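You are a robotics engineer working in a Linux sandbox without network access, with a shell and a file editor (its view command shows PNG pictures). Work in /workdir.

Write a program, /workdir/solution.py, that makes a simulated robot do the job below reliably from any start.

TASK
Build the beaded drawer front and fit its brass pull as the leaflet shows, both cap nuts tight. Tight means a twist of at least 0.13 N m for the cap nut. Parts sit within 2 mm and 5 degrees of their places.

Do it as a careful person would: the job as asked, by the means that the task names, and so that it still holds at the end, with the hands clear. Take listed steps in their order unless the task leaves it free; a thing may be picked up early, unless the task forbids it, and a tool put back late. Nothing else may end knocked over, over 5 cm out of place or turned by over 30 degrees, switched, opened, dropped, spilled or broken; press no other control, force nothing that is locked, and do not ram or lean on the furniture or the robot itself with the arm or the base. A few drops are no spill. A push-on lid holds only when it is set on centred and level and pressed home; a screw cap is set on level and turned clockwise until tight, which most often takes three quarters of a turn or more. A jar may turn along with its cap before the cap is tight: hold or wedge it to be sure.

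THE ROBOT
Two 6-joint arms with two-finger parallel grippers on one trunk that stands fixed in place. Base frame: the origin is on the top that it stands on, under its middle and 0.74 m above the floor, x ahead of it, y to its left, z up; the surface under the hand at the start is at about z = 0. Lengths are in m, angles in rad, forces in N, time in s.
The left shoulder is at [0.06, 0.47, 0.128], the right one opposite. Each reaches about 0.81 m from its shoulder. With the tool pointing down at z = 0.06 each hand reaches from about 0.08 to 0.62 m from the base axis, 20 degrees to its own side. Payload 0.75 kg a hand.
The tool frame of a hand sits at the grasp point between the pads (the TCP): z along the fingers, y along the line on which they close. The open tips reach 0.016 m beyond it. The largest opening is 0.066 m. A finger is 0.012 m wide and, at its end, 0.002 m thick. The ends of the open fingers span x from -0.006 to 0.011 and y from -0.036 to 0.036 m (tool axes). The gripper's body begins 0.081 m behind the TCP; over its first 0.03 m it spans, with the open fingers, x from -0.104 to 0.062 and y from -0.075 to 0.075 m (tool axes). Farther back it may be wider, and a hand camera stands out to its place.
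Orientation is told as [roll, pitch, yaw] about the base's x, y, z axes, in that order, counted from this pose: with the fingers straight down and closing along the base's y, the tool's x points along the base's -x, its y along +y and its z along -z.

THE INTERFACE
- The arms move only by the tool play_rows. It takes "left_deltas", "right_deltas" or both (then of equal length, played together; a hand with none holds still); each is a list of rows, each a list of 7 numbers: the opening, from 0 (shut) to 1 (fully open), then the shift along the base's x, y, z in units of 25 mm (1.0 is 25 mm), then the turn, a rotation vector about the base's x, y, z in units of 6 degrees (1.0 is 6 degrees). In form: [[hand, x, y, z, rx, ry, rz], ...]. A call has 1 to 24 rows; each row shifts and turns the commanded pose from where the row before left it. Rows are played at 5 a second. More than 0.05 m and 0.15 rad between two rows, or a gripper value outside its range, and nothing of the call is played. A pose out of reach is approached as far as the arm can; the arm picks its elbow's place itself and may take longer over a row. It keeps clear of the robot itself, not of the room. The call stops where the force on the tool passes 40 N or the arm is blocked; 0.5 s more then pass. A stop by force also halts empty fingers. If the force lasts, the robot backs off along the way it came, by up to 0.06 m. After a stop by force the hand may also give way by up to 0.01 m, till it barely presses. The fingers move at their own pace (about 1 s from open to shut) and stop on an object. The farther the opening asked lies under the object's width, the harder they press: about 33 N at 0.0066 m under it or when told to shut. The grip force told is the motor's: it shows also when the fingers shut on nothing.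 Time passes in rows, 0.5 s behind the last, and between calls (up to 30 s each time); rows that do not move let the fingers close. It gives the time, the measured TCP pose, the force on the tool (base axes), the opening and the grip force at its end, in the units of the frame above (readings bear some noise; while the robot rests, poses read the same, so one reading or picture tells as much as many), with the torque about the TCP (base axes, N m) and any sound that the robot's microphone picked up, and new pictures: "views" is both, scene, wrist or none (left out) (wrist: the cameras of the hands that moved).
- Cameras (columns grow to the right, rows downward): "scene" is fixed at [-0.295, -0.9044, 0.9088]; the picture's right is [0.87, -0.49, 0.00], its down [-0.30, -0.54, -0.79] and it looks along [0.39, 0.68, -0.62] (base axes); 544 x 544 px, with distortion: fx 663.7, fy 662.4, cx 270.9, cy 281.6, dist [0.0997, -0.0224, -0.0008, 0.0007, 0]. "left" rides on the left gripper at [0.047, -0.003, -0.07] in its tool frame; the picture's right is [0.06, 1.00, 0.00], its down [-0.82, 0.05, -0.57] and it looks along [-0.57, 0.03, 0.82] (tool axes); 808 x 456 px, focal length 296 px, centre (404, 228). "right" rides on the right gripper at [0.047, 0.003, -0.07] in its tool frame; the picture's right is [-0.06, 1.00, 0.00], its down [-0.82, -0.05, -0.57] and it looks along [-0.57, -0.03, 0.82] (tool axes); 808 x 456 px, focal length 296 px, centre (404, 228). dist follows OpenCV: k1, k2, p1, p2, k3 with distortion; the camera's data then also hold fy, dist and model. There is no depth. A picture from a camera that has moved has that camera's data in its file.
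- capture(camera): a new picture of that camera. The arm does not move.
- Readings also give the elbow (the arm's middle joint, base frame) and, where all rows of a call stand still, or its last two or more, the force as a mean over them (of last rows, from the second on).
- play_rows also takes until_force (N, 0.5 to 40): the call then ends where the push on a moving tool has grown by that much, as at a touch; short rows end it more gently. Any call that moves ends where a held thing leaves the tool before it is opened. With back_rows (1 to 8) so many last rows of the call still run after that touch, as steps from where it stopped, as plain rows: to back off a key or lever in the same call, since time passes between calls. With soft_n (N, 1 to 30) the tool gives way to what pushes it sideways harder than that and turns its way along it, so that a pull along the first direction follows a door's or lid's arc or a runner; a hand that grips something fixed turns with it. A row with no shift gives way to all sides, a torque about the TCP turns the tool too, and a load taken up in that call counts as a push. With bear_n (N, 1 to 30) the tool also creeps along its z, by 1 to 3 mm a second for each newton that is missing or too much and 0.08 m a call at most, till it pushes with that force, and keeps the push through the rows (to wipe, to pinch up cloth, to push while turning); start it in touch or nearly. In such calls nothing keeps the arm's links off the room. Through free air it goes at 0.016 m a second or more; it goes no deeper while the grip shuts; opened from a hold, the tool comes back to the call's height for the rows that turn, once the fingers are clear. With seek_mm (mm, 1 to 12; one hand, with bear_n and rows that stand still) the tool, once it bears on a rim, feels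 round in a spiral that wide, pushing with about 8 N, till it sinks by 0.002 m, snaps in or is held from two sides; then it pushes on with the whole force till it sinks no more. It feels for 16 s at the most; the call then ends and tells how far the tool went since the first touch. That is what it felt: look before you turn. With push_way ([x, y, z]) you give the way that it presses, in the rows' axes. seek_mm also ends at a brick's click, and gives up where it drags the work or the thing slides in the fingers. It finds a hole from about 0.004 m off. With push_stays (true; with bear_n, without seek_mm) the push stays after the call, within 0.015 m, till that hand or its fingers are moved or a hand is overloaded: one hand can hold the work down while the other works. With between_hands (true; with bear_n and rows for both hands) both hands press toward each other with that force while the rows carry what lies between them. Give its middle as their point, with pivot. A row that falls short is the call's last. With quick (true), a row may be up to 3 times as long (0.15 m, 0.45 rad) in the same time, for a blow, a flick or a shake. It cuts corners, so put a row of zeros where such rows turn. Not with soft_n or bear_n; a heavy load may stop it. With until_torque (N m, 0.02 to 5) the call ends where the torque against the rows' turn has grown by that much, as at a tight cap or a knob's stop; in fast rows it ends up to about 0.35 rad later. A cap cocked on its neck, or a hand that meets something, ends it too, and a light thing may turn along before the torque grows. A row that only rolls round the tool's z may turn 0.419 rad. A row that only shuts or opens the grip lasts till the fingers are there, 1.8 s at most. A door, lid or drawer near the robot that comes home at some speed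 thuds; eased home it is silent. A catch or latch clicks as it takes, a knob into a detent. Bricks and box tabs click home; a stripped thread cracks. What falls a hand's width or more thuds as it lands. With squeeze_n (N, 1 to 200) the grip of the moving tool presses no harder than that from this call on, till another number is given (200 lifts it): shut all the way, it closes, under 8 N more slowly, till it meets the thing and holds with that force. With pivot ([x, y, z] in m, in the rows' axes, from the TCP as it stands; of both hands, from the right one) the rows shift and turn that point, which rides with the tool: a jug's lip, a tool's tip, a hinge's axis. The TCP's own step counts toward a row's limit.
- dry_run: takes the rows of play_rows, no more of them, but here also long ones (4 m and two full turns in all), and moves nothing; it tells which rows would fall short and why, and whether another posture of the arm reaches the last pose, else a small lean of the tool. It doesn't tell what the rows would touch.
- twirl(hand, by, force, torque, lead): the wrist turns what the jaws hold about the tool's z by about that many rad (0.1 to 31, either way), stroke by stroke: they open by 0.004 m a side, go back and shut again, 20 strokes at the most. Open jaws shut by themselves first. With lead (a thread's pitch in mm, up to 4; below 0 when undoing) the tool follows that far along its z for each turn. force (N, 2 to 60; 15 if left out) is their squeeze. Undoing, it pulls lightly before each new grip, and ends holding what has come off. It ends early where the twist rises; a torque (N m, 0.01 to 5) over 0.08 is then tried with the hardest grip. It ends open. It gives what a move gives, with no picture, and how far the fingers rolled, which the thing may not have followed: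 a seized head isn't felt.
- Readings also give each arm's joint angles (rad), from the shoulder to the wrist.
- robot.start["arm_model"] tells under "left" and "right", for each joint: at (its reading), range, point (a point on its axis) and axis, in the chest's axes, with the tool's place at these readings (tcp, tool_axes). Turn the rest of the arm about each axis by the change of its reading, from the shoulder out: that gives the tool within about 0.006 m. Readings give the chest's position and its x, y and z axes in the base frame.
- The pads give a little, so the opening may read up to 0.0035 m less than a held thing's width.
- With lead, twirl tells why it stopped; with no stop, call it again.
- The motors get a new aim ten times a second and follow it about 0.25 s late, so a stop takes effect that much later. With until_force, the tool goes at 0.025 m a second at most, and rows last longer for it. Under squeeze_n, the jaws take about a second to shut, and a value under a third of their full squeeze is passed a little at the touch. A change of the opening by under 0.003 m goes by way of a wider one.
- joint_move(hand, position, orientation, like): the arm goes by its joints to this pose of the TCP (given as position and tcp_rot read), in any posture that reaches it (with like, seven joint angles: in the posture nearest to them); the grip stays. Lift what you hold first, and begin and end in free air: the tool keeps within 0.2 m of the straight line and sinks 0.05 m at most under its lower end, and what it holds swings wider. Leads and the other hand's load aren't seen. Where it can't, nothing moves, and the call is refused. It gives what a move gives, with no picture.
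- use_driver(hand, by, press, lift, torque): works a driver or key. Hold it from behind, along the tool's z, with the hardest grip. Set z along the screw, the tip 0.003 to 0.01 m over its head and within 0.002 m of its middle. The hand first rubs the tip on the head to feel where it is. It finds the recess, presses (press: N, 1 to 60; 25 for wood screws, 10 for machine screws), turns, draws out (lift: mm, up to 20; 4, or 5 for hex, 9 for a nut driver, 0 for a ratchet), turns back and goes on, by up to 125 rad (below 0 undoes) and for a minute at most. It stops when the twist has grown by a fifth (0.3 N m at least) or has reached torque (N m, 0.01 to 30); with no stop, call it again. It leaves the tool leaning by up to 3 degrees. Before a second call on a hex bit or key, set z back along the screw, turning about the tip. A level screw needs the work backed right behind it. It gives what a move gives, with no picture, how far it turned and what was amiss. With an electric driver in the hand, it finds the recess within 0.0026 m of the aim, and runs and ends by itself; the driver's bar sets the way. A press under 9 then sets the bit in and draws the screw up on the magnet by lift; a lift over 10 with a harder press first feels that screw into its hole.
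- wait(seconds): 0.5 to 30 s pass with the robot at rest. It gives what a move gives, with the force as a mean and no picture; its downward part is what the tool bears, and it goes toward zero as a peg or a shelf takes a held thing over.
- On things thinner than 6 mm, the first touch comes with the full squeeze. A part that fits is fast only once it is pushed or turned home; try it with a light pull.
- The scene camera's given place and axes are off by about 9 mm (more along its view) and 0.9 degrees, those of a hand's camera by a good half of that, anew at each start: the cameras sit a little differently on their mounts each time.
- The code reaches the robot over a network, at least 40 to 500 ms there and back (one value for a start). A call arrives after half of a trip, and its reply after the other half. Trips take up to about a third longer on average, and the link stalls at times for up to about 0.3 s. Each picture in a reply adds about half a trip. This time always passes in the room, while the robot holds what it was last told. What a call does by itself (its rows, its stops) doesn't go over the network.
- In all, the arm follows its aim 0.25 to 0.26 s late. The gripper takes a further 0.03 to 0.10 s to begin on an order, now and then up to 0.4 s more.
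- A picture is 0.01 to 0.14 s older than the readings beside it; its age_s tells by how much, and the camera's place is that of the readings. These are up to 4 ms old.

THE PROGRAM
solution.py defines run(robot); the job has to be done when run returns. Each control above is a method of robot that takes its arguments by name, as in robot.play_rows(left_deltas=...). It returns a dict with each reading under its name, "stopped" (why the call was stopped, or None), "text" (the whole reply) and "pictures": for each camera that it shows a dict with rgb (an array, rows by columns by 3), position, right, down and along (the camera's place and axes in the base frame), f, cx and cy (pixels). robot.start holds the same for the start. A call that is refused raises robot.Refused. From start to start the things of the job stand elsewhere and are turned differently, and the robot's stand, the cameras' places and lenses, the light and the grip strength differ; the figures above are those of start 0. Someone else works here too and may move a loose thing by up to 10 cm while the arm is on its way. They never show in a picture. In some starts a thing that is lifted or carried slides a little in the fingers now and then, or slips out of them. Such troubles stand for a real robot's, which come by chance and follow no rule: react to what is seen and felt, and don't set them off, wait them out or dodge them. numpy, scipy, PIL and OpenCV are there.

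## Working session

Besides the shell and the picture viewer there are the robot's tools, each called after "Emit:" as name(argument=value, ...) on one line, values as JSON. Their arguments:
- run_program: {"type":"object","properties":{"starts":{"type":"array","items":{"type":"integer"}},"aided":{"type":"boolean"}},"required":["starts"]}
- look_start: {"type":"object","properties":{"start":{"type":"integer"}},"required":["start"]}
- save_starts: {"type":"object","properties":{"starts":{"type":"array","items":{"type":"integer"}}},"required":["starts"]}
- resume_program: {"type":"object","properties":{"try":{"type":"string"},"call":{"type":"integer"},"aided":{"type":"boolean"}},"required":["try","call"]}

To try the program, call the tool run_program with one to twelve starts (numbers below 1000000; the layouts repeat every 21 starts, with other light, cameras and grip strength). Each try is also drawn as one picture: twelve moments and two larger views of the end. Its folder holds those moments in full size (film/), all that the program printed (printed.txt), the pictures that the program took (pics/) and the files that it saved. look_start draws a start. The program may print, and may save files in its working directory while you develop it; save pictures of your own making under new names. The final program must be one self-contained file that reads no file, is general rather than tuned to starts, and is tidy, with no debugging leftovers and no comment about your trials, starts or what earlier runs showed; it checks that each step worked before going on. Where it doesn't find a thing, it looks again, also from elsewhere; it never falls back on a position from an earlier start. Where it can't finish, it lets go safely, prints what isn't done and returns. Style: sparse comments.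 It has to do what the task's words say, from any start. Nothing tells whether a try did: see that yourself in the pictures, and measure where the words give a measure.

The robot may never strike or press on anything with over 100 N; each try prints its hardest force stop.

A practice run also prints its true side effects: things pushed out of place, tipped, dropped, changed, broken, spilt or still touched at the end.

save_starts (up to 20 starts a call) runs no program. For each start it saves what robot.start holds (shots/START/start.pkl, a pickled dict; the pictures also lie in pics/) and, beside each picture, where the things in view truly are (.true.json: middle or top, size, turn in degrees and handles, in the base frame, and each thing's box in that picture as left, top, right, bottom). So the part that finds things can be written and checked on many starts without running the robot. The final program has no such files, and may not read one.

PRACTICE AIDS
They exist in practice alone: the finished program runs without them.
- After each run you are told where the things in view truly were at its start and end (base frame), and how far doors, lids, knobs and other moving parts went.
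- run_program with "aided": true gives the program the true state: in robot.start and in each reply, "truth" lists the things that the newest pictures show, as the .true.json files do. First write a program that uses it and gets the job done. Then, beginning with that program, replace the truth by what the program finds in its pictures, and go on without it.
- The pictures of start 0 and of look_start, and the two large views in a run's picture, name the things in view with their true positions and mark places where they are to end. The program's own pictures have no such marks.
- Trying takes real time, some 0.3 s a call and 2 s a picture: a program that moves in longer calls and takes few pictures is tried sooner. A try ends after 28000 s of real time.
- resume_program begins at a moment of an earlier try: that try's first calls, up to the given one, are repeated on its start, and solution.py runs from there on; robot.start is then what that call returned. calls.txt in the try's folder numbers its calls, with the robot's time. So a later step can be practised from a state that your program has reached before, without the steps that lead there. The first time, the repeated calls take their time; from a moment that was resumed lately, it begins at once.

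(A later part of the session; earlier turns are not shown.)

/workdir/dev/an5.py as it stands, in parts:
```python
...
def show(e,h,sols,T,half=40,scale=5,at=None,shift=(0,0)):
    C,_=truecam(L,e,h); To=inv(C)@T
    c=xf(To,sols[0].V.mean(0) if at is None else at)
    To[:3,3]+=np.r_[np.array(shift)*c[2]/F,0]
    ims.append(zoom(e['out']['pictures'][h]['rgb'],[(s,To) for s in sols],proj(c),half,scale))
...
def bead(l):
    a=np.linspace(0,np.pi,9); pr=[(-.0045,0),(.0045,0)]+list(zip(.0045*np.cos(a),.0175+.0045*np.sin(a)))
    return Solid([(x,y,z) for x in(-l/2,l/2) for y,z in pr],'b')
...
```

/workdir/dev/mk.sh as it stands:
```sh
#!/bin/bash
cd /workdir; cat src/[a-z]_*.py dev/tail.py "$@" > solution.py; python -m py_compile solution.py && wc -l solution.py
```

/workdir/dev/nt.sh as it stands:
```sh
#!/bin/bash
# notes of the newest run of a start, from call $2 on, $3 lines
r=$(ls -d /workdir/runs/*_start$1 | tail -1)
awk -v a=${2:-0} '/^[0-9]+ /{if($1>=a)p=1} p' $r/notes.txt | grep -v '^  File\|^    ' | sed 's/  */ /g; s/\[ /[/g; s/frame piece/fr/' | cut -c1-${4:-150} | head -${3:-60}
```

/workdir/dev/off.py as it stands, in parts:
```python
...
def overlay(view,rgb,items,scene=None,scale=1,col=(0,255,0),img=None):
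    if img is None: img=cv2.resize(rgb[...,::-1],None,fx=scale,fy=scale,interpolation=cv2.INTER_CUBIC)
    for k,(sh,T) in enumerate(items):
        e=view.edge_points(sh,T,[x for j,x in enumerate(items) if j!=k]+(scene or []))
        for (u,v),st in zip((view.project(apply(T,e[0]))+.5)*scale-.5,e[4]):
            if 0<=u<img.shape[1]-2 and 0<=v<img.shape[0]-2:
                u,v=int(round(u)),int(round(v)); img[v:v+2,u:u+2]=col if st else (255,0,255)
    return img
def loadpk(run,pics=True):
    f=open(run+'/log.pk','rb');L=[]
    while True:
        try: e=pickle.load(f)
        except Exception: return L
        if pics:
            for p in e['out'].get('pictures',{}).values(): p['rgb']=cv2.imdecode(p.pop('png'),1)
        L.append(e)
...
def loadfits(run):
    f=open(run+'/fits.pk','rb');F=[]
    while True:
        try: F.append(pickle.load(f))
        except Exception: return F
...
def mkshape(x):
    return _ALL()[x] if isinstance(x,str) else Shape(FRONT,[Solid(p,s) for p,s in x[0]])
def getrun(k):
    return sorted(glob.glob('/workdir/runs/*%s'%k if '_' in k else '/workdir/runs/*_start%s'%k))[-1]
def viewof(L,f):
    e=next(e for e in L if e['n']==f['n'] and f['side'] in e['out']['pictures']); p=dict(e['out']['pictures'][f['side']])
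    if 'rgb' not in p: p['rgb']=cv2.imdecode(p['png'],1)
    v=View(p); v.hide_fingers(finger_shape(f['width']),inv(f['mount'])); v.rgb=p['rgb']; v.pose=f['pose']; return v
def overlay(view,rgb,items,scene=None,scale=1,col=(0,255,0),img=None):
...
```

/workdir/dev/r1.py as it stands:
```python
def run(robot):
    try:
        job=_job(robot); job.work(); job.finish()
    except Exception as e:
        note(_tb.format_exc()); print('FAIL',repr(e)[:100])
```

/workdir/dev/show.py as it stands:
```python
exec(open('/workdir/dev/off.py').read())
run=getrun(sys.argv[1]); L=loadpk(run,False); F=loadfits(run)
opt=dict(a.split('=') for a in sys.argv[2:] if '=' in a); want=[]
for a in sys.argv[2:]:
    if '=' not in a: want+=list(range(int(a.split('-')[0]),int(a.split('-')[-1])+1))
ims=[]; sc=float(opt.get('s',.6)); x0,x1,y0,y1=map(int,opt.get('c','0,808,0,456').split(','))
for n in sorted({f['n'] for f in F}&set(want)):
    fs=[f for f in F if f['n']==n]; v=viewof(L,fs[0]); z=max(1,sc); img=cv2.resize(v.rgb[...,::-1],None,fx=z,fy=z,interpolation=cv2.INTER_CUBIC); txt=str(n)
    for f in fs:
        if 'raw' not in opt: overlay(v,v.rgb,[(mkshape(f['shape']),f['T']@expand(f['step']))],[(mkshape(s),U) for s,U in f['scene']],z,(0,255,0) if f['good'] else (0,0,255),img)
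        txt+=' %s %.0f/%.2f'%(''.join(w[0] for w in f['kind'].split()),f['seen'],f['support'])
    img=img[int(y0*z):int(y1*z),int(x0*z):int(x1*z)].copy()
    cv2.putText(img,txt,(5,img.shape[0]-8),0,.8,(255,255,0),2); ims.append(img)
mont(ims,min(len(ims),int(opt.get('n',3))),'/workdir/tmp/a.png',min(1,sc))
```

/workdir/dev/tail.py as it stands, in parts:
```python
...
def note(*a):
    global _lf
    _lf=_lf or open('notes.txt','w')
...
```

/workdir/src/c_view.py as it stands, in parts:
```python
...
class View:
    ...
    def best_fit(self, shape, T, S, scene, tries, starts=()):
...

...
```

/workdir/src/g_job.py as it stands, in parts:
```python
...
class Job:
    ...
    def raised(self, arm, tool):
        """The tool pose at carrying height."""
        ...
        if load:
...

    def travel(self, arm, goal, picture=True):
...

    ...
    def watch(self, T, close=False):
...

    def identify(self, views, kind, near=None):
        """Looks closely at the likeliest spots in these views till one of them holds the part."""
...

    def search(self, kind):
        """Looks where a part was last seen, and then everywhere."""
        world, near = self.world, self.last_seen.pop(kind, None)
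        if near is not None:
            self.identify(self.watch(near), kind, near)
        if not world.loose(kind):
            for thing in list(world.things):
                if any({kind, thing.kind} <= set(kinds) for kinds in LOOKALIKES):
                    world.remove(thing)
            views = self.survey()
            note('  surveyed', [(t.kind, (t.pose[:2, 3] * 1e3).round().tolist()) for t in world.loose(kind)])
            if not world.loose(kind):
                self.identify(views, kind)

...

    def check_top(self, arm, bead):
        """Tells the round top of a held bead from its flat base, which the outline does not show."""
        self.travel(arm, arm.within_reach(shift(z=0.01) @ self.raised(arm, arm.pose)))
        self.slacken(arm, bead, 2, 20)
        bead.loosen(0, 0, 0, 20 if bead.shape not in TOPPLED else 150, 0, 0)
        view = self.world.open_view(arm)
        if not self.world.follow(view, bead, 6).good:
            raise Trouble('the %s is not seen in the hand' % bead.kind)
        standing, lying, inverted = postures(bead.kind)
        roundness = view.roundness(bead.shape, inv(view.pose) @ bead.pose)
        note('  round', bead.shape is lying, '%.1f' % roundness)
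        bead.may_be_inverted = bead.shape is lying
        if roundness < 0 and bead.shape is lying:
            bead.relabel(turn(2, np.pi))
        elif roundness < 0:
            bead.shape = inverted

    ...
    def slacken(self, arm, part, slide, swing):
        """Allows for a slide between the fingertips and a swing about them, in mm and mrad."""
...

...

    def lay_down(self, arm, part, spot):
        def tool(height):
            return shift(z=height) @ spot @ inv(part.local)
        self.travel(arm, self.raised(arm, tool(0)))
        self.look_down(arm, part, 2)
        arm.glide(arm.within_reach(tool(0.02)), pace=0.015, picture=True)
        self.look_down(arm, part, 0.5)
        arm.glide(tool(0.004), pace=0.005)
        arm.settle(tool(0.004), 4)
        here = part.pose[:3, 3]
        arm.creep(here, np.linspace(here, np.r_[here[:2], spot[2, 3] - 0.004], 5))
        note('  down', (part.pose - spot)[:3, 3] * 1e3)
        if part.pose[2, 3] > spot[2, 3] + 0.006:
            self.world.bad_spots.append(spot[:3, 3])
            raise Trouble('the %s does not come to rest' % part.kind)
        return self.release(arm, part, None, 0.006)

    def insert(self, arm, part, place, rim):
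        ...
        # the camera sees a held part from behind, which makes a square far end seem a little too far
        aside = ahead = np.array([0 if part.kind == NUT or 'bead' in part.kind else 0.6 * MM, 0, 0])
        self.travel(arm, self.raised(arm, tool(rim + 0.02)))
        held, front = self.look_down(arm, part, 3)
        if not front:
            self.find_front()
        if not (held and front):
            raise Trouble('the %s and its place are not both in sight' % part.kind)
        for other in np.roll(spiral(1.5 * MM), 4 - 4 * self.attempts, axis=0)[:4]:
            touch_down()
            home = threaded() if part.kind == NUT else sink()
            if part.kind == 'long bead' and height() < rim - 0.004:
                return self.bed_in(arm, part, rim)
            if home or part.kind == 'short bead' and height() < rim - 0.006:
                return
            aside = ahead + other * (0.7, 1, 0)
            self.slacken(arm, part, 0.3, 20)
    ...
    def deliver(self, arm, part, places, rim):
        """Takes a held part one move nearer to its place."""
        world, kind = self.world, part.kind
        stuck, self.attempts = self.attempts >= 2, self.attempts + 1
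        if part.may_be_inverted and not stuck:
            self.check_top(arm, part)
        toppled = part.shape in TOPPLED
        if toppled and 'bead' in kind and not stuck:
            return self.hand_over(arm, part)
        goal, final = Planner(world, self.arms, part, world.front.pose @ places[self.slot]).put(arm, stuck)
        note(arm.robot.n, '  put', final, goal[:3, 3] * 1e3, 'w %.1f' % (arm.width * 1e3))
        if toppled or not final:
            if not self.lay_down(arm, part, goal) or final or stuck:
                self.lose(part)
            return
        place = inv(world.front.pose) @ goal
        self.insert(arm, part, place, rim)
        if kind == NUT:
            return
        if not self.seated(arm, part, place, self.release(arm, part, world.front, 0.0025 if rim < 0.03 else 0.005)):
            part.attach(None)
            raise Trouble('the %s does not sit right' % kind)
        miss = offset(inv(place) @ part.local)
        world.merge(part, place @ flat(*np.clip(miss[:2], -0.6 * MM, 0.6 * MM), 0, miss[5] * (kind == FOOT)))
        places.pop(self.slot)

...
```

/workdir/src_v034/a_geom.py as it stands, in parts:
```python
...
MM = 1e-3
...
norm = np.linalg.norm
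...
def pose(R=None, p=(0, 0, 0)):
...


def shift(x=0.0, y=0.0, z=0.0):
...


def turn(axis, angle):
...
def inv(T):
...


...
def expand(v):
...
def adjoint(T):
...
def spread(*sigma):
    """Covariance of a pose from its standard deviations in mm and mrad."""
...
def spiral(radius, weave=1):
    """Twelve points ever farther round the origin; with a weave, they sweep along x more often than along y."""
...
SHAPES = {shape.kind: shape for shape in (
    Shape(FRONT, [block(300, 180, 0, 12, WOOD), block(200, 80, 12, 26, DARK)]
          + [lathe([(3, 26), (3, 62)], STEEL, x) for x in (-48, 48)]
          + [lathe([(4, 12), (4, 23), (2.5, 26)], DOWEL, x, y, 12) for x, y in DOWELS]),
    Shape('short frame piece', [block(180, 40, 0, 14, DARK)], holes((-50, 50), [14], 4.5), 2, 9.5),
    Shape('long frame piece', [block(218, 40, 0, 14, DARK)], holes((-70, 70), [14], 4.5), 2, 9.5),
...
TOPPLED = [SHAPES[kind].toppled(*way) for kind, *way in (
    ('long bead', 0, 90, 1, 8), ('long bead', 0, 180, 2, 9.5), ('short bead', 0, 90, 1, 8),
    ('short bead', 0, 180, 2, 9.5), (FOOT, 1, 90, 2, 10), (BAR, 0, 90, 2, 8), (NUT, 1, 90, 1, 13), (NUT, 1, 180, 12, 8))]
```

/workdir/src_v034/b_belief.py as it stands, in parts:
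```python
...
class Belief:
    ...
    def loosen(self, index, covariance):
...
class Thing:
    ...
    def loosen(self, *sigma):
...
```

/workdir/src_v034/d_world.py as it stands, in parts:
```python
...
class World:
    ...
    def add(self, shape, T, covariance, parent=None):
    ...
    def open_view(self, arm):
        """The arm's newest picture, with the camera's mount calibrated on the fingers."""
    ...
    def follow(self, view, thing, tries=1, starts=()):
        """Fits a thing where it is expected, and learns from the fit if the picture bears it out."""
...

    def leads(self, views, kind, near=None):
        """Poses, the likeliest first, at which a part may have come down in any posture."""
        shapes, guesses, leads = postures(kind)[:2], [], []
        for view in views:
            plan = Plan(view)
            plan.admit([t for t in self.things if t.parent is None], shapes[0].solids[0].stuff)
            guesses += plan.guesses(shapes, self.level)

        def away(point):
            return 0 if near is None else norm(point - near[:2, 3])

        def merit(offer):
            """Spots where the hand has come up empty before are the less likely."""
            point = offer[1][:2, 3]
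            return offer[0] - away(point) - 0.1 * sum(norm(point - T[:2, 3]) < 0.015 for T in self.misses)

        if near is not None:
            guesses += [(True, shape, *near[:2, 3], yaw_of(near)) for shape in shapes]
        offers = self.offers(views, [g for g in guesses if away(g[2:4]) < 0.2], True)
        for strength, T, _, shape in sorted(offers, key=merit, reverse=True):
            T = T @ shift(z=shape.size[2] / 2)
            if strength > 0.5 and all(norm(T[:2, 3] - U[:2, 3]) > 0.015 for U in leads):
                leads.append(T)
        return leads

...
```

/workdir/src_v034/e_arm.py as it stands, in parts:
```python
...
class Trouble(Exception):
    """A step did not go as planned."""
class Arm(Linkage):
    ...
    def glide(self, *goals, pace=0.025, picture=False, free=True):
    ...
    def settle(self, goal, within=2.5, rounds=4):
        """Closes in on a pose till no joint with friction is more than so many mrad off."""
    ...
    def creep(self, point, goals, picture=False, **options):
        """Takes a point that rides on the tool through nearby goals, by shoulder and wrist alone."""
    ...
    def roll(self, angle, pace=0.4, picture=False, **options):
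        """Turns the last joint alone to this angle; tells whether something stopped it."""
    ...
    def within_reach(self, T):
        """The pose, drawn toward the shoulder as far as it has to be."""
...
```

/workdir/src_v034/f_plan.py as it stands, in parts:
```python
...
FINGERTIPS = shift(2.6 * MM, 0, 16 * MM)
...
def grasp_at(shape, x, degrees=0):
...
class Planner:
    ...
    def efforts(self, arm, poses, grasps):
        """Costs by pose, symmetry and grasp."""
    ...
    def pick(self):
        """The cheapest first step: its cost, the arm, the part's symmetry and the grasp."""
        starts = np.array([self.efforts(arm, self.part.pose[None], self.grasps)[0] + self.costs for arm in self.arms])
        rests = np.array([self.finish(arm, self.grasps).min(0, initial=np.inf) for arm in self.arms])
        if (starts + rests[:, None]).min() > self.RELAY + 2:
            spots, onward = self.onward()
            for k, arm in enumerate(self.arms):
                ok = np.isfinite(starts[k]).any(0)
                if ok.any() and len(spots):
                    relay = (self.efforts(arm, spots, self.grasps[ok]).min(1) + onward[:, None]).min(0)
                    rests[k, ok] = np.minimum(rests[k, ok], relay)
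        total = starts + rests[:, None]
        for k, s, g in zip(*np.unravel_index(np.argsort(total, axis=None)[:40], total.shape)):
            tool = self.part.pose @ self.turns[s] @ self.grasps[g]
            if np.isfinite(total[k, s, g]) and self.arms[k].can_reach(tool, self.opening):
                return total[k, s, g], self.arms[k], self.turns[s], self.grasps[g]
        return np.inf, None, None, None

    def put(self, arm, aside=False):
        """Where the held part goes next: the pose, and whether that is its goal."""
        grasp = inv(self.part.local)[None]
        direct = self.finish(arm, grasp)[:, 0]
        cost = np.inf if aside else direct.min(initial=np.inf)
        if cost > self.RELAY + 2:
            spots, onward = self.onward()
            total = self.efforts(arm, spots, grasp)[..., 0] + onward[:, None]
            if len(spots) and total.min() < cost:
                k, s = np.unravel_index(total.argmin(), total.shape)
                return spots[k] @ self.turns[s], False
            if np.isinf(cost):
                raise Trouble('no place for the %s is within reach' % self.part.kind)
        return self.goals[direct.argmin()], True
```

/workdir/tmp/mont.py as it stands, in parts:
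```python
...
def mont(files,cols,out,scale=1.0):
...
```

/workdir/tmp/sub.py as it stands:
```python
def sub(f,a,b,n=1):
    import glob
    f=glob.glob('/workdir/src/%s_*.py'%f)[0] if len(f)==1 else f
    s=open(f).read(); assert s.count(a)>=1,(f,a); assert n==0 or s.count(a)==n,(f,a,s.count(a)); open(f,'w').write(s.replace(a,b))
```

```bash
cd /workdir; grep -n -B8 -A3 "not both in sight" runs/034_start271/notes.txt | cut -c1-150 | head -50; grep -n -B6 -A3 "not seen in the hand" runs/034_start254/notes.txt | cut -c1-150| head -30; cat dev/off.py
```

```text
1-
2-0 t 0 cpu 3 -----
3-drawer front [326 -51]; long bead [ 464 -352]; long frame piece [390 249]; long bead [ 424 -341]; long frame piece [461 250]; short frame piece [320
4-27 t 94 cpu 54 -----
5-27 pick short frame piece left cost 0.3 [138.2 305.4  -0.1] tilt -10 x 0 
6-  grasp [-0.3 -0.  -1.6  0.1 -9.8 -0.1]
7-37   put True [325.9  78.4  12. ] w 38.9
8-  look 0.19 0.96 [ 0.7 -0.   6.5]
9:40 TROUBLE the short frame piece and its place are not both in sight 
10-48 t 161 cpu 58 -----
11-48   put True [326.   78.4  12. ] w 38.9
12-  look 0.19 0.97 [ 0.6 -0.   6.5]
13:49 TROUBLE the short frame piece and its place are not both in sight 
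14-57 t 172 cpu 59 -----
15-57   put False [186.  78.   0.] w 38.9
16-  look 0.16 0.94 [ 0.6 -0.   6.5]
--
58-  push  [ 1.6  0.4  1.2  5.9 -9.2 -3.5] 2
59-  placed True [ 1.5 -0.  -0.3  1.   7.8 -3.2] 0.4 1.2
60-176 t 512 cpu 86 -----
61-176 pick long frame piece left cost 1.0 [391.  247.4   6.1] tilt -20 x 0 
62-  grasp [ 0.2  0.   0.8 -0.4  1.6 -0.2]
63-185   put True [396.5 -53.4  12.1] w 39.1
64-  look 0.96 0.10 [-1.8 -0.   5.7]
65-  front [335.2 -71.9   0.2]
66:190 TROUBLE the long frame piece and its place are not both in sight 
67-196 t 554 cpu 88 -----
68-196   put True [405.2 -73.4  12.1] w 39.1
69-  look 0.96 0.89 [-1.9 -0.   5.7]
78-189    STOP play_rows stopped in row 2 (left hand): the held thing left the tool; the commanded pose is now the measured one
79-189 TROUBLE stopped in row 2 (left hand): the held thing left the tool; the commanded pose is now the measured one 
80-198 t 552 cpu 65 -----
81-  examine long bead 0 0.90 [291.1 142.7  21.4] lean 18
82-211 pick long bead left cost 0.1 [291.1 142.7  21.4] tilt 0 x 0 
83-  grasp [-0.3  0.   0.2 -0.4 -1.9 -0.2]
84:220 TROUBLE the long bead is not seen in the hand 
85-228 t 637 cpu 71 -----
86:229 TROUBLE the long bead is not seen in the hand 
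87-235 t 647 cpu 71 -----
88-235   put False [281.9 115.5  26.2] w 7.7
89-  look 0.24 0.08 [ 0.3  0.  12.3]
import sys,pickle,glob,time,json
for f in sorted(glob.glob('/workdir/src/[a-y]_*.py')): exec(compile(open(f).read(),f,'exec'))
sys.path.insert(0,'/workdir/tmp')
from mont import mont
from lay import lay
np.set_printoptions(linewidth=200,suppress=True,precision=1)
def loadlog(run):
    L=pickle.load(open(run+'/log.pkl','rb'))
    for e in L:
        for p in e['out'].get('pictures',{}).values():
            if 'png' in p: p['rgb']=cv2.imdecode(p['png'],1)
    return L
def overlay(view,rgb,items,scene=None,scale=1,col=(0,255,0),img=None):
    if img is None: img=cv2.resize(rgb[...,::-1],None,fx=scale,fy=scale,interpolation=cv2.INTER_CUBIC)
    for k,(sh,T) in enumerate(items):
        e=view.edge_points(sh,T,[x for j,x in enumerate(items) if j!=k]+(scene or []))
        for (u,v),st in zip((view.project(apply(T,e[0]))+.5)*scale-.5,e[4]):
            if 0<=u<img.shape[1]-2 and 0<=v<img.shape[0]-2:
                u,v=int(round(u)),int(round(v)); img[v:v+2,u:u+2]=col if st else (255,0,255)
    return img
def loadpk(run,pics=True):
    f=open(run+'/log.pk','rb');L=[]
    while True:
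        try: e=pickle.load(f)
        except Exception: return L
        if pics:
            for p in e['out'].get('pictures',{}).values(): p['rgb']=cv2.imdecode(p.pop('png'),1)
        L.append(e)
def plot(X,out='tmp/a.png',w=1400,h=170):
    ims=[]
    for Y in X:
        Y=np.array(Y);im=np.full((h,w,3),255,np.uint8);lo,hi=Y.min(),Y.max();sc=(h-20)/(hi-lo+1e-9)
        for g in np.arange(np.ceil(lo/5)*5,hi,5): cv2.line(im,(0,int(h-10-(g-lo)*sc)),(w,int(h-10-(g-lo)*sc)),(225,225,225))
        for y,c in zip(Y.T,[(255,0,0),(0,0,255),(0,160,0),(0,0,0)]):
            cv2.polylines(im,[np.int32(np.c_[np.arange(len(y))*(w-1)/len(y),h-10-(y-lo)*sc])],False,c,1,cv2.LINE_AA)
        cv2.putText(im,'%.0f..%.0f'%(lo,hi),(5,15),0,.5,(0,0,0));im[-1]=0;ims.append(im)
    cv2.imwrite(out,np.vstack(ims))
def loadfits(run):
    f=open(run+'/fits.pk','rb');F=[]
    while True:
        try: F.append(pickle.load(f))
        except Exception: return F
_ALL=lambda:{**SHAPES,**{'T%d'%k:v for k,v in enumerate(TOPPLED)}}
def mkshape(x):
    return _ALL()[x] if isinstance(x,str) else Shape(FRONT,[Solid(p,s) for p,s in x[0]])
def getrun(k):
    return sorted(glob.glob('/workdir/runs/*%s'%k if '_' in k else '/workdir/runs/*_start%s'%k))[-1]
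def viewof(L,f):
    e=next(e for e in L if e['n']==f['n'] and f['side'] in e['out']['pictures']); p=dict(e['out']['pictures'][f['side']])
    if 'rgb' not in p: p['rgb']=cv2.imdecode(p['png'],1)
    v=View(p); v.hide_fingers(finger_shape(f['width']),inv(f['mount'])); v.rgb=p['rgb']; v.pose=f['pose']; return v
def overlay(view,rgb,items,scene=None,scale=1,col=(0,255,0),img=None):
    if img is None: img=cv2.resize(rgb[...,::-1],None,fx=scale,fy=scale,interpolation=cv2.INTER_CUBIC)
    for k,(sh,T) in enumerate(items):
        e=view.edge_points(sh,T,[x for j,x in enumerate(items) if j!=k]+(scene or []))
        if not len(e[0]): continue
        px=view.project(apply(T,e[0])); s,h=view.profiles(px,e[1],e[2],2)
        for (u,v),st,ok,hid in zip((px+.5)*scale-.5,e[4],s[:,1:-1].max(1)>.35,h.any(1)):
            if not hid and 0<=u<img.shape[1]-2 and 0<=v<img.shape[0]-2:
                u,v=int(round(u)),int(round(v)); img[v:v+2,u:u+2]=((0,255,0) if st else (255,255,0)) if ok else ((0,0,255) if st else (255,0,255))
    return img
class _R:
    n=0; t=0; Refused=Exception
def loadjob(run,n):
    """job at checkpoint n, and the log"""
    L=loadpk(run,False); r=_R(); r.start=next(e for e in L if e['n']==n)['out']
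    class U(pickle.Unpickler):
        def persistent_load(s,k): return r if k=='robot' else r.start if k=='reply' else None if k=='none' else _ALL()[k[2:]] if k[:2]=='S:' else globals()[k]
    job=U(open(glob.glob(run+'/ck/%d_*'%n)[0],'rb')).load()
    for t in job.world.things: t.shape=Shape(FRONT,t.shape.solids) if t.kind==FRONT else t.shape if hasattr(t.shape,'rings') else SHAPES[t.kind]
    job.world.bad_spots=getattr(job.world,'bad_spots',[])
    job.world.misses=getattr(job.world,'misses',[])
    return job,L
def replay(job,L,a,b):
    """views of the calls a..b"""
    for e in L:
        if a<=e['n']<=b:
            for arm in job.arms:
                p=e['out']['pictures'].get(arm.side)
                if p:
                    if 'rgb' not in p: p['rgb']=cv2.imdecode(p['png'],1)
                    arm.reply=e['out']; arm.take(e['out']); v=job.world.open_view(arm); v.rgb=p['rgb']; v.n=e['n']; yield v
```

```bash
cd /workdir; export OMP_NUM_THREADS=1; cat > tmp/w1.py <<'E'
exec(open('/workdir/dev/off.py').read())
for key,ns in (('034_start271',range(38,66)),('034_start254',range(212,245)),('034_start267',range(801,830))):
    run=getrun(key); L=loadpk(run,False); F=loadfits(run); done=set()
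    for f in F:
        if f['n'] in ns and f['held'] and f['n'] not in done:
            done.add(f['n']); v=viewof(L,f); sh=mkshape(f['shape']); scene=[(mkshape(s),U) for s,U in f['scene']]
            local=f['mount']@f['T']; A=adjoint(inv(local)@FINGERTIPS); out=[]
            for slide,sw,tr in ((2,250,8),(3,250,12),(5,200,12)):
                S=f['S']+A@spread(slide,.05,slide,3,sw,2)@A.T
                fit=v.best_fit(sh,f['T'],S,scene,tr); out.append('%.0f/%.2f %s'%(fit.seen,fit.support,(np.linalg.inv(A)@fit.step*1e3)[[0,2,4]]))
            print(key[-3:],f['n'],f['kind'],'%.0f/%.2f'%(f['seen'],f['support']),'|',*out)
E
python tmp/w1.py; python dev/show.py 034_start271 39 40 49 s=.8 n=2
```

```text
271 40 short frame piece 189/0.18 | 134/1.00 [  -1.3   -1.1 -524.6] 135/1.00 [  -1.2   -1.1 -524.6] 135/0.99 [  -1.2   -1.  -520. ]
271 49 short frame piece 186/0.21 | 134/1.00 [  -1.4   -1.  -523. ] 136/1.00 [  -1.4   -1.1 -523.8] 138/0.99 [  -1.3   -1.  -517.8]
271 59 short frame piece 149/0.16 | 149/1.00 [  -1.2   -1.2 -525.7] 150/1.00 [  -1.3   -1.1 -525.5] 148/1.00 [  -1.3   -1.2 -525.3]
271 60 short frame piece 204/0.96 | 205/0.98 [  -0.2   -0.6 -141.2] 202/0.99 [  -0.2   -0.6 -141.2] 202/0.99 [  -0.2   -0.6 -141.6]
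254 220 long bead 153/0.20 | 135/0.26 [ -0.2   1.2 403.3] 130/0.28 [ -0.1   2.  447.3] 122/0.28 [ -0.3   3.7 451.8]
254 229 long bead 136/0.27 | 148/0.32 [   1.2    1.9 -143. ] 139/0.26 [ 0.3  1.8 -6.5] 142/0.25 [   1.6    4.8 -133. ]
254 236 long bead 147/0.24 | 111/0.97 [  1.4   4.  751.7] 98/1.00 [  0.2   0.3 736.5] 130/0.28 [   0.7    4.2 -153.6]
254 237 long bead 150/0.45 | 146/0.88 [  0.1   0.1 239.1] 143/0.87 [ -0.1   0.3 237.7] 145/0.88 [  0.5  -0.4 241. ]
267 803 cap nut 77/0.72 | 124/0.79 [   2.5   -4.8 -221.3] 123/0.74 [  5.   -4.9 143.6] 124/0.84 [  5.2  -5.6 145.7]
267 804 cap nut 70/0.75 | 119/0.81 [  2.   -0.3 161.3] 68/0.87 [  0.5   3.1 127.5] 58/0.85 [  2.2  -0.7 245. ]
267 820 cap nut 77/0.63 | 123/0.70 [  -0.6   -3.7 -144.8] 121/0.69 [  -0.6   -3.5 -139.3] 124/0.76 [  3.   -2.8 150.8]
267 821 cap nut 77/0.65 | 121/0.73 [  -1.7   -1.2 -143.5] 129/0.82 [  2.1   1.9 198.9] 124/0.74 [  1.8   2.  159.4]
```

View /workdir/tmp/a.png

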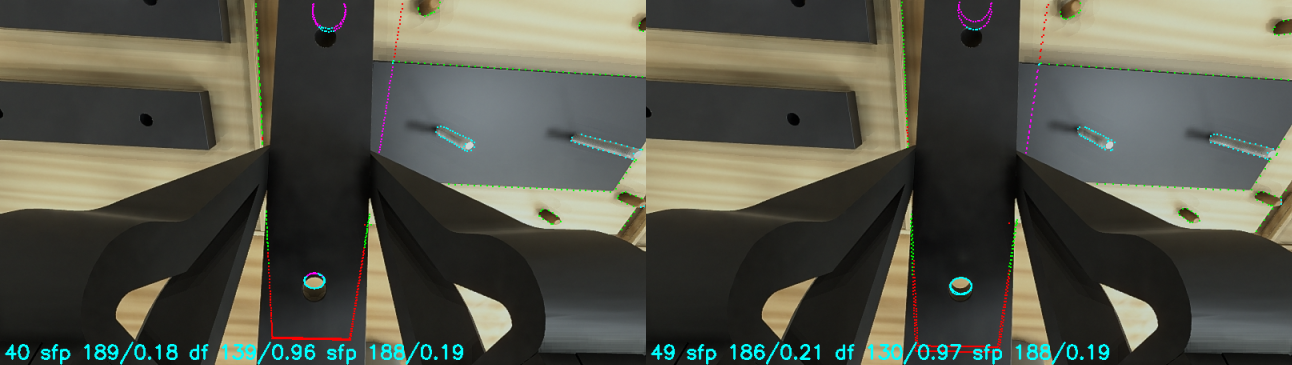

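```bash
cd /workdir; export OMP_NUM_THREADS=1; cat > tmp/w2.py <<'E'
exec(open('/workdir/dev/off.py').read())
run=getrun('034_start267'); L=loadpk(run,False); F=loadfits(run); ims=[]
for n in (803,804):
    f=next(f for f in F if f['n']==n and f['held']); v=viewof(L,f); sh=mkshape(f['shape']); scene=[(mkshape(s),U) for s,U in f['scene']]
    local=f['mount']@f['T']; A=adjoint(inv(local)@FINGERTIPS)
    for slide,sw,tr in ((2,250,8),(2,400,8),(2,400,16),(3,400,16),(3,400,40)):
        S=f['S']+A@spread(slide,.05,slide,3,sw,2)@A.T; t=time.time()
        fit=v.best_fit(sh,f['T'],S,scene,tr); print(n,slide,sw,tr,'%.0f/%.2f/%.2f %s'%(fit.seen,fit.support,fit.strength,(np.linalg.inv(A)@fit.step*1e3)[[0,2,4]]),(inv(local@expand(fit.step))@FINGERTIPS)[:3,3]*1e3,'%.1fs'%(time.time()-t))
    for st in (0*fit.step,fit.step):
        ims.append(overlay(v,v.rgb,[(sh,f['T']@expand(st))],scene,3)[130*3:290*3,320*3:490*3])
mont(ims,4,'tmp/a.png',.7)
E
python tmp/w2.py
```

```text
803 2 250 8 124/0.79/0.68 [   2.5   -4.8 -221.3] [-1.6  0.1  0.7] 0.2s
803 2 400 8 48/0.86/0.74 [  3.7  -1.9 406.8] [2.8 0.1 4.4] 0.1s
803 2 400 16 48/0.86/0.74 [  3.7  -1.9 406.8] [2.8 0.1 4.4] 0.3s
803 3 400 16 48/0.86/0.75 [  3.8  -1.9 398.7] [2.9 0.1 4.3] 0.3s
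803 3 400 40 48/0.86/0.75 [  3.8  -1.9 398.7] [2.9 0.1 4.3] 0.6s
804 2 250 8 119/0.81/0.71 [  2.   -0.3 161.3] [2.9 0.2 1.2] 0.1s
804 2 400 8 44/0.95/0.84 [  1.8   1.7 387.6] [2.9 0.2 3.8] 0.1s
804 2 400 16 43/0.94/0.84 [  1.7   1.7 388.6] [2.9 0.2 3.8] 0.3s
804 3 400 16 44/0.95/0.84 [  1.8   1.7 388.5] [2.9 0.2 3.8] 0.4s
804 3 400 40 44/0.94/0.85 [  1.6   1.8 391.6] [2.7 0.2 3.9] 1.3s
```

View /workdir/tmp/a.png

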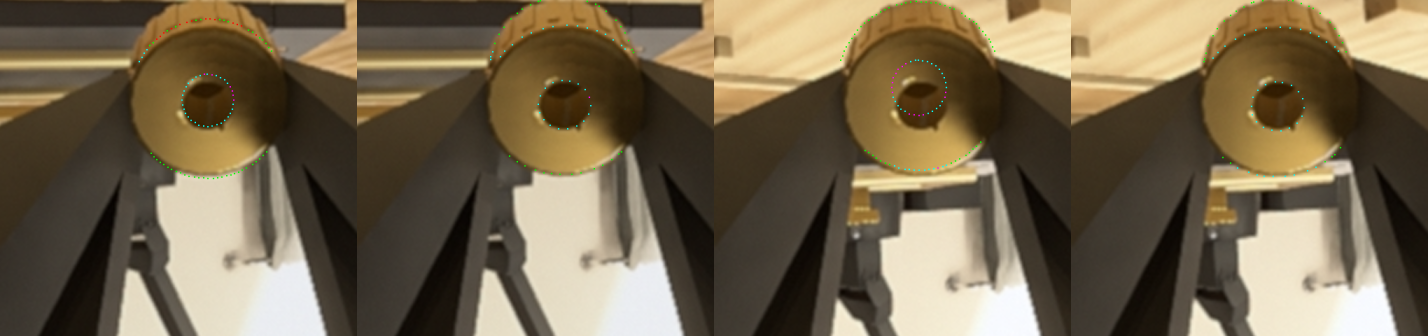

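```bash
cd /workdir; cp -r src src_v035; cat > tmp/e40.py <<'E'
exec(open('/workdir/tmp/sub.py').read())
sub('g','''    def check_top(self, arm, bead):
        """Tells the round top of a held bead from its flat base, which the outline does not show."""
        self.travel(arm, arm.within_reach(shift(z=0.01) @ self.raised(arm, arm.pose)))
        self.slacken(arm, bead, 2, 20)
        bead.loosen(0, 0, 0, 20 if bead.shape not in TOPPLED else 150, 0, 0)
        view = self.world.open_view(arm)
        if not self.world.follow(view, bead, 6).good:
            raise Trouble('the %s is not seen in the hand' % bead.kind)
''','''    def look_in_hand(self, arm, part):
        """Lifts a part that may have swung between the fingers; gives the view if it shows how the part hangs."""
        self.travel(arm, arm.within_reach(shift(z=0.01) @ self.raised(arm, arm.pose)))
        self.slacken(arm, part, 2, 20 if 'bead' in part.kind and self.attempts == 1 else 400)
        view = self.world.open_view(arm)
        fit = self.world.follow(view, part, 16)
        note('  in hand %.2f' % fit.support, fit.step * 1e3)
        return view if fit.good else None

    def check_top(self, arm, bead):
        """Tells the round top of a held bead from its flat base, which the outline does not show."""
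        bead.loosen(0, 0, 0, 20 if bead.shape not in TOPPLED else 150, 0, 0)
        view = self.look_in_hand(arm, bead)
        if not view:
            raise Trouble('the %s is not seen in the hand' % bead.kind)
''')
sub('g','''            self.check_top(arm, part)
        toppled = part.shape in TOPPLED
''','''            self.check_top(arm, part)
        elif self.attempts > 1 or part.shape in TOPPLED and 'bead' not in kind:
            self.look_in_hand(arm, part)
        toppled = part.shape in TOPPLED
''')
sub('g','''    def lay_down(self, arm, part, spot):
        def tool(height):
            return shift(z=height) @ spot @ inv(part.local)
        self.travel''','''    def lay_down(self, arm, part, spot):
        """Lowers a part till it rests, which may be on a board; a spot where that fails is not used again."""
        def tool(height):
            return shift(z=height) @ spot @ inv(part.local)
        self.world.bad_spots.append(spot[:3, 3])
        self.travel''')
sub('g','''        arm.glide(tool(0.004), pace=0.005)
        arm.settle(tool(0.004), 4)
        here = part.pose[:3, 3]
        arm.creep(here, np.linspace(here, np.r_[here[:2], spot[2, 3] - 0.004], 5))
        note('  down', (part.pose - spot)[:3, 3] * 1e3)
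        if part.pose[2, 3] > spot[2, 3] + 0.006:
            self.world.bad_spots.append(spot[:3, 3])
            raise Trouble('the %s does not come to rest' % part.kind)
        return''','''        arm.glide(tool(0.01), pace=0.005)
        arm.settle(tool(0.01), 4)
        for height in spot[2, 3] + np.array([5, 0, -4]) * MM:
            here = part.pose[:3, 3]
            arm.creep(here, np.linspace(here, np.r_[here[:2], height], 4))
            note('  down', (part.pose - spot)[:3, 3] * 1e3)
            if part.pose[2, 3] > height + 0.0045:
                break
        if part.pose[2, 3] > spot[2, 3] + 0.009 and self.attempts < 4:
            raise Trouble('the %s does not come to rest' % part.kind)
        self.world.bad_spots.pop()
        return''')
sub('g','np.roll(spiral(1.5 * MM), 4 - 4 * self.attempts, axis=0)','np.roll(spiral(2.6 * MM), 4 - 4 * self.attempts, axis=0)')
sub('f','''            spots, onward = self.onward()
            total = self.efforts(arm, spots, grasp)[..., 0] + onward[:, None]
''','''            # a part that has swung far in the fingers is set down askew, and the table levels it
            tips, tilt = grasp[0] @ FINGERTIPS, np.arcsin(grasp[0, 0, 2])
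            askew = tips @ turn(1, np.sign(tips[0, 0]) * (tilt - np.clip(tilt, -0.6, 0.6))) @ inv(tips)
            spots, onward = self.onward()
            total = self.efforts(arm, spots, askew @ grasp)[..., 0] + onward[:, None]
''')
sub('f','return spots[k] @ self.turns[s], False','return spots[k] @ self.turns[s] @ askew, False')
sub('g','''        if near is not None:
            self.identify(self.watch(near), kind, near)
''','''        if near is not None and world.misses_near(near) < 2:
            self.identify(self.watch(near), kind, near)
''')
sub('d','''    def leads(self, views, kind, near=None):''','''    def misses_near(self, T):
        """How often a hand has come up empty there."""
        return sum(norm(T[:2, 3] - miss[:2, 3]) < 0.015 for miss in self.misses)

    def leads(self, views, kind, near=None):''')
sub('d','''            """Spots where the hand has come up empty before are the less likely."""
            point = offer[1][:2, 3]
            return offer[0] - away(point) - 0.1 * sum(norm(point - T[:2, 3]) < 0.015 for T in self.misses)
''','''            return offer[0] - away(offer[1][:2, 3]) - 0.1 * self.misses_near(offer[1])
''')
E
python tmp/e40.py; cat > tmp/t1.py <<'E'
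exec(open('/workdir/dev/off.py').read())
for yaw in (0,np.pi):
  for deg in (50,-50,10):
    g=turn(2,yaw)@grasp_at(SHAPES['long bead'],.01,deg)
    tips, tilt = g @ FINGERTIPS, np.arcsin(g[0, 2])
    askew = tips @ turn(1, np.sign(tips[0, 0]) * (tilt - np.clip(tilt, -0.6, 0.6))) @ inv(tips)
    print(deg,np.degrees(tilt),np.degrees(np.arcsin((askew@g)[0,2])))
E
python tmp/t1.py; grep -n "short bead\|examine\|surveyed\|TROUBLE" runs/034_start258/notes.txt | cut -c1-140 | head -50
```

```text
50 -50.0 -65.62253229215061
-50 50.0 65.62253229215061
10 -10.0 -9.999999999999998
50 50.0 65.62253229215061
-50 -50.0 -65.62253229215061
10 10.0 9.999999999999998
3:drawer front [340 -54]; long bead [ 448 -365]; long bead [ 411 -358]; long frame piece [399 243]; short frame piece [143 236]; long frame 
89:172 pick short bead right cost 0.1 [ 371.4 -309.1    4.2] tilt 0 x 0 
101:192 pick short bead left cost 5.5 [372.3 109.9   1.6] tilt 0 x 0 
102:196 TROUBLE the short bead is not where it was 
104:  examine short bead 0 0.74 [335.2  45.4  23.5] lean 20
105:219 pick short bead left cost 0.2 [335.2  45.4  23.5] tilt -10 x 0 
106:229 TROUBLE the grip missed the short bead 
108:  examine short bead 0 0.87 [330.8  42.3  19.6] lean 19
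109:250 pick short bead left cost 0.2 [330.8  42.3  19.6] tilt -10 x 0 
110:260 TROUBLE the grip missed the short bead 
112:  examine short bead 0 0.86 [333.3  44.6  17. ] lean 21
113:281 pick short bead left cost 3.6 [333.3  44.6  17. ] tilt 0 x 0 
114:290 TROUBLE the grip missed the short bead 
116:  examine short bead 0 0.82 [332.   54.7  18.6] lean 18
117:311 pick short bead left cost 0.4 [332.   54.7  18.6] tilt 0 x 0 
118:320 TROUBLE the grip missed the short bead 
120:  examine short bead 0 0.62 [325.4  98.   19.9] lean 18
121:  examine short bead 0 0.82 [324.3  46.6  23.4] lean 18
122:350 pick short bead left cost 0.1 [324.3  46.6  23.4] tilt 0 x 0 
123:360 TROUBLE the grip missed the short bead 
125:  examine short bead 0 0.84 [340.6  44.5  16.4] lean 20
126:381 pick short bead left cost 3.7 [340.6  44.5  16.4] tilt 0 x 0 
127:391 TROUBLE the grip missed the short bead 
129:  examine short bead 0 0.61 [375.5 123.5   5.1] lean 24
130:  surveyed [('short bead', [373.0, -430.0])]
131:446 pick short bead right cost 0.7 [ 373.4 -429.7    5.2] tilt -10 x 0 
136:457 TROUBLE the short bead and its place are not both in sight 
251:716 TROUBLE the cap nut has slipped from the fingers 
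271:  inspect short bead 35/0.98 18/0.97 37/0.98
272:  inspect short bead 38/0.96 29/1.00 34/0.99
```

```bash
cd /workdir; python - <<'E'
exec(open('/workdir/tmp/sub.py').read())
sub('f','(tilt - np.clip(tilt, -0.6, 0.6))','(np.clip(tilt, -0.6, 0.6) - tilt)')
E
sed -i 's/(tilt - np.clip(tilt, -0.6, 0.6))/(np.clip(tilt, -0.6, 0.6) - tilt)/' tmp/t1.py; python tmp/t1.py; sed -n 251,262p runs/034_start258/notes.txt | cut -c1-150; sed -n 244,251p runs/034_start258/notes.txt | cut -c1-150; dev/mk.sh dev/r1.py
```

```text
50 -50.0 -34.37746770784939
-50 50.0 34.37746770784939
10 -10.0 -9.999999999999998
50 50.0 34.37746770784939
-50 -50.0 -34.37746770784939
10 10.0 9.999999999999998
716 TROUBLE the cap nut has slipped from the fingers 
725 t 1822 cpu 149 -----
  sight 1 0.34 0.44 [  0.5  -1.7 -46.2] [326.4 -47.5] 94.3
  sight 6 0.88 0.81 [  8.7  -3.6 -46.2] [320.1 -51.6] 95.6
  sight 1 0.78 0.88 [  0.3  -0.4 -20.8] [320.3 -51.5] 95.5
  sight 1 0.80 0.89 [ 0.3 -0.3 -4.4] [320.4 -51.5] 95.6
  stroke left -3.7 twist 0.37 w 19.8 free 0.15
  sight 1 0.77 0.88 [ 0.6 -0.1 -1.5] [320.4 -51.5] 95.6
  stroke left -4.0 twist 0.33 w 20.0 free 0.15
  sight 1 0.78 0.93 [ 0.7 -0.6 -1.6] [320.4 -51.7] 95.6
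  stroke left -4.4 twist 0.27 w 20.0 free 0.15
  twist 3 [18.5 16.5 13.5] F 31
  stroke left -2.3 twist 0.31 w 19.6 free 0.15
  sight 1 0.76 0.94 [ 1.3 -0.2 -0.1] [326.3 -47.5] 94.2
  stroke left -2.7 twist 0.23 w 20.0 free 0.15
  sight 1 0.69 0.90 [ 3.2 -0.7 -0.5] [326.4 -47.6] 94.2
  stroke left -3.0 twist 0.25 w 19.7 free 0.15
  sight 1 0.74 0.93 [ 5.3  1.1 -0.9] [326.4 -47.5] 94.3
716    STOP play_rows stopped in row 2 (right hand): the held thing left the tool; the commanded pose is now the measured one
716 TROUBLE the cap nut has slipped from the fingers 
2219 solution.py
```

Emit:
resume_program(try="034_start267", call=776)

```text
start 267: the program ran to its end; ended at 3435 s after 488 calls; force stops 0; side effects: none; picture: runs/036_start267/film.png
truly, at the start (base frame, m): drawer front middle [0.291, 0.133, 0.031], turned -162.0 degrees; short frame piece middle [0.237, 0.446, 0.013], turned -87.0 degrees; long frame piece middle [0.376, 0.454, 0.013], turned -87.0 degrees; long bead middle [0.466, -0.169, 0.017], turned -92.0 degrees; short bead middle [0.389, -0.106, 0.017], turned -92.0 degrees; pull foot middle [0.106, -0.091, 0.01], turned -121.0 degrees; short frame piece middle [0.307, 0.45, 0.013], turned -87.0 degrees; long frame piece middle [0.446, 0.458, 0.013], turned -87.0 degrees; long bead middle [0.426, -0.167, 0.017], turned -92.0 degrees; short bead middle [0.384, -0.226, 0.017], turned -92.0 degrees; pull foot middle [0.139, -0.161, 0.01], turned 178.0 degrees; pull bar middle [0.328, -0.163, 0.017], turned -92.0 degrees; cap nut middle [0.259, -0.188, 0.013], turned -92.0 degrees; cap nut middle [0.257, -0.248, 0.013], turned -92.0 degrees; bead board middle [0.358, -0.164, 0.007], turned -92.0 degrees; drawer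 front leaflet middle [0.644, 0.211, 0.133], turned -96.0 degrees
truly, at the end (base frame, m): drawer front middle [0.296, 0.11, 0.031], turned -166.0 degrees; short frame piece middle [0.24, 0.443, 0.013], turned -88.0 degrees; long frame piece middle [0.236, 0.234, 0.007], turned 19.0 degrees; long bead middle [0.317, 0.064, 0.031], turned -177.0 degrees; short bead middle [0.414, 0.157, 0.031], turned 121.0 degrees; pull foot middle [0.326, 0.124, 0.034], turned 112.0 degrees; short frame piece middle [0.422, 0.142, 0.019], turned -76.0 degrees; long frame piece middle [0.313, 0.042, 0.019], turned -166.0 degrees; long bead middle [0.293, 0.027, 0.034], turned -110.0 degrees; short bead middle [0.175, 0.106, 0.017], turned 96.0 degrees; pull foot middle [0.249, 0.099, 0.036], turned 13.0 degrees; pull bar middle [0.293, 0.093, 0.03], turned 13.0 degrees; cap nut middle [0.191, 0.058, 0.019], turned 22.0 degrees; cap nut middle [0.139, 0.157, 0.019], turned 88.0 degrees; blue pyjama top middle [0.324, -0.4, 0.029]; frame board middle [0.342, 0.452, 0.005], turned -87.0 degrees
truly, parts that move: teal mailer right front ear turns from 90 (shut) to 0 (open) degrees: -0 at the start, -0 to -0 on the way, -0 at the end; teal mailer front wall turns from 90 (shut) to 0 (open) degrees: 0 at the start, 0 to 0 on the way, 0 at the end
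Trying again: the grip missed the cap nut.
Trying again: the drawer front is not found.
Trying again: the drawer front is not found.
Trying again: the grip missed the cap nut.
Trying again: the grip missed the cap nut.
Trying again: the grip missed the cap nut.
Trying again: the drawer front is not found.
Trying again: the drawer front is not found.
Not done: 1 x cap nut not fitted.
```

```bash
cd /workdir; dev/nt.sh 267 776 70
```

```text
776 t 1851 cpu 2 -----
 examine cap nut 1 0.79 [189.8 17.3 18.4] lean 35
788 pick cap nut left cost 9.2 [189.8 17.3 18.4] tilt -30 x 0 TOPPLED
798 TROUBLE the grip missed the cap nut 
807 t 1936 cpu 13 -----
 examine cap nut 0 0.74 [173.6 -0.6 12.9] lean 2
819 pick cap nut left cost 0.1 [173.6 -0.6 12.9] tilt 0 x -3 
 grasp [0.6 -0. 0.4 0.3 4.9 0.1]
825 put True [240.2 120.7 54.1] w 19.5
 look 0.91 0.08 [-5. 0.1 6.5]
833 TROUBLE the drawer front is not found 
839 t 2037 cpu 22 -----
 in hand 0.82 [0.2 -0. -0.4 3.3 -8.5 0.5]
840 put True [240.2 120.7 54.1] w 19.5
 look 0.96 0.09 [-4.9 0.1 6.5]
848 TROUBLE the drawer front is not found 
854 t 2078 cpu 24 -----
 in hand 0.79 [0.2 -0. -0.5 2.1 -0.3 0.6]
855 put False [183.2 36.6 26.5] w 19.5
 look 0.93 0.13 [-5.5 0.2 7.7]
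 look 0.93 0.18 [-5.5 0.2 7.7]
 down [0.4 0.2 5.9]
 down [0.3 -1.2 1.5]
 down [1. -2.6 -1.5]
864 t 2098 cpu 26 -----
 examine cap nut 1 0.82 [185.4 47.8 14.6] lean 9
877 pick cap nut right cost 9.4 [185.4 47.8 14.6] tilt -5 x 0 TOPPLED
889 TROUBLE the grip missed the cap nut 
898 t 2199 cpu 37 -----
 examine cap nut 1 0.81 [186.9 50. 14.7] lean 7
914 pick cap nut left cost 9.0 [186.9 50. 14.7] tilt -5 x 0 TOPPLED
925 TROUBLE the grip missed the cap nut 
934 t 2306 cpu 48 -----
 surveyed []
 examine cap nut 1 0.77 [181.4 16. 13.9] lean 5
981 pick cap nut right cost 8.5 [181.4 16. 13.9] tilt -5 x 0 TOPPLED
 grasp [0.4 0. 5.4 0.9 2. 0.2]
 in hand 0.98 [-0.7 -0. -0.1 4.2 11.6 5.5]
994 put True [178.5 31. 32.5] w 19.6
 look 0.94 0.16 [0.1 0.1 2.8]
 look 0.96 0.26 [-0. 0.1 2.8]
 down [1.3 0.8 6.7]
 down [1.3 1. 1.3]
 down [1.7 2. -1.8]
1009 t 2603 cpu 106 -----
 examine cap nut 1 0.66 [211.9 60.9 21.8] lean 8
 examine cap nut 1 0.83 [183.4 21. 14.4] lean 13
1030 pick cap nut left cost 9.4 [183.4 21. 14.4] tilt -25 x 0 TOPPLED
 grasp [0. -0. -1.8 0.1 5.7 -0.1]
 in hand 0.98 [0.9 0. 0.8 0.2 -17.1 2.9]
1043 put True [131.5 162.9 32.3] w 19.5
 look 0.98 0.10 [0.4 0.1 10.2]
 look 0.99 0.07 [0.7 0.1 10.4]
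 down [0.9 -1.8 5.9]
 down [1.1 -2.6 0.9]
 down [0.7 -1.9 -4.1]
1056 t 2755 cpu 118 -----
 examine cap nut 1 0.58 [142. 151.7 12.6] lean 16
 examine cap nut 1 0.83 [183.4 51.4 14.4] lean 8
1075 pick cap nut left cost 9.2 [183.4 51.4 14.4] tilt -5 x 0 TOPPLED
1086 TROUBLE the grip missed the cap nut 
1095 t 2875 cpu 129 -----
 surveyed []
 examine cap nut 0 0.67 [145.4 153.3 14.1] lean 4
1142 pick cap nut left cost 7.1 [145.4 153.3 14.1] tilt 0 x -3 
 grasp [-1.2 0. -0.3 -0. -3.7 0.1]
1151 put True [240.2 120.7 54.1] w 19.7
 look 0.92 0.08 [-1.5 0.1 5.4]
1159 TROUBLE the drawer front is not found 
1165 t 3153 cpu 177 -----
```

```bash
cd /workdir; ls runs | tail -3; ls runs/036_start267/film; sed -n '1,3p;25,45p' runs/036_start267/calls.txt | cut -c1-200; echo; sed -n '25,45p' runs/034_start267/calls.txt | cut -c1-200; diff <(cat src/[a-z]_*.py dev/tail.py dev/r1.py) solution.py && echo same
```

```text
034_start272
035_start267
036_start267
00_99s.png
01_179s.png
02_284s.png
03_401s.png
04_552s.png
05_844s.png
06_1156s.png
07_1756s.png
08_2050s.png
09_2402s.png
10_2965s.png
11_3435s.png
1 3.6 s joint_move
2 5.7 s joint_move
3 7.5 s play_rows
25 95.3 s play_rows
26 99.0 s play_rows
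27 101.8 s play_rows
28 132.3 s dry_run
29 132.7 s dry_run
30 135.0 s play_rows
31 140.5 s play_rows
32 143.3 s play_rows
33 145.5 s play_rows
34 146.7 s play_rows
35 147.9 s play_rows
36 149.7 s play_rows
37 151.3 s play_rows
38 153.2 s play_rows
39 158.7 s play_rows
40 161.9 s play_rows
41 163.8 s play_rows
42 166.2 s play_rows
43 169.4 s play_rows
44 172.7 s play_rows
45 175.9 s play_rows

25 95.3 s play_rows
26 99.0 s play_rows
27 101.8 s play_rows
28 132.3 s dry_run
29 132.7 s dry_run
30 135.0 s play_rows
31 140.5 s play_rows
32 143.3 s play_rows
33 145.5 s play_rows
34 146.7 s play_rows
35 147.9 s play_rows
36 149.7 s play_rows
37 151.3 s play_rows
38 153.2 s play_rows
39 158.7 s play_rows
40 161.9 s play_rows
41 163.8 s play_rows
42 166.2 s play_rows
43 169.4 s play_rows
44 172.7 s play_rows
45 175.9 s play_rows
same
```

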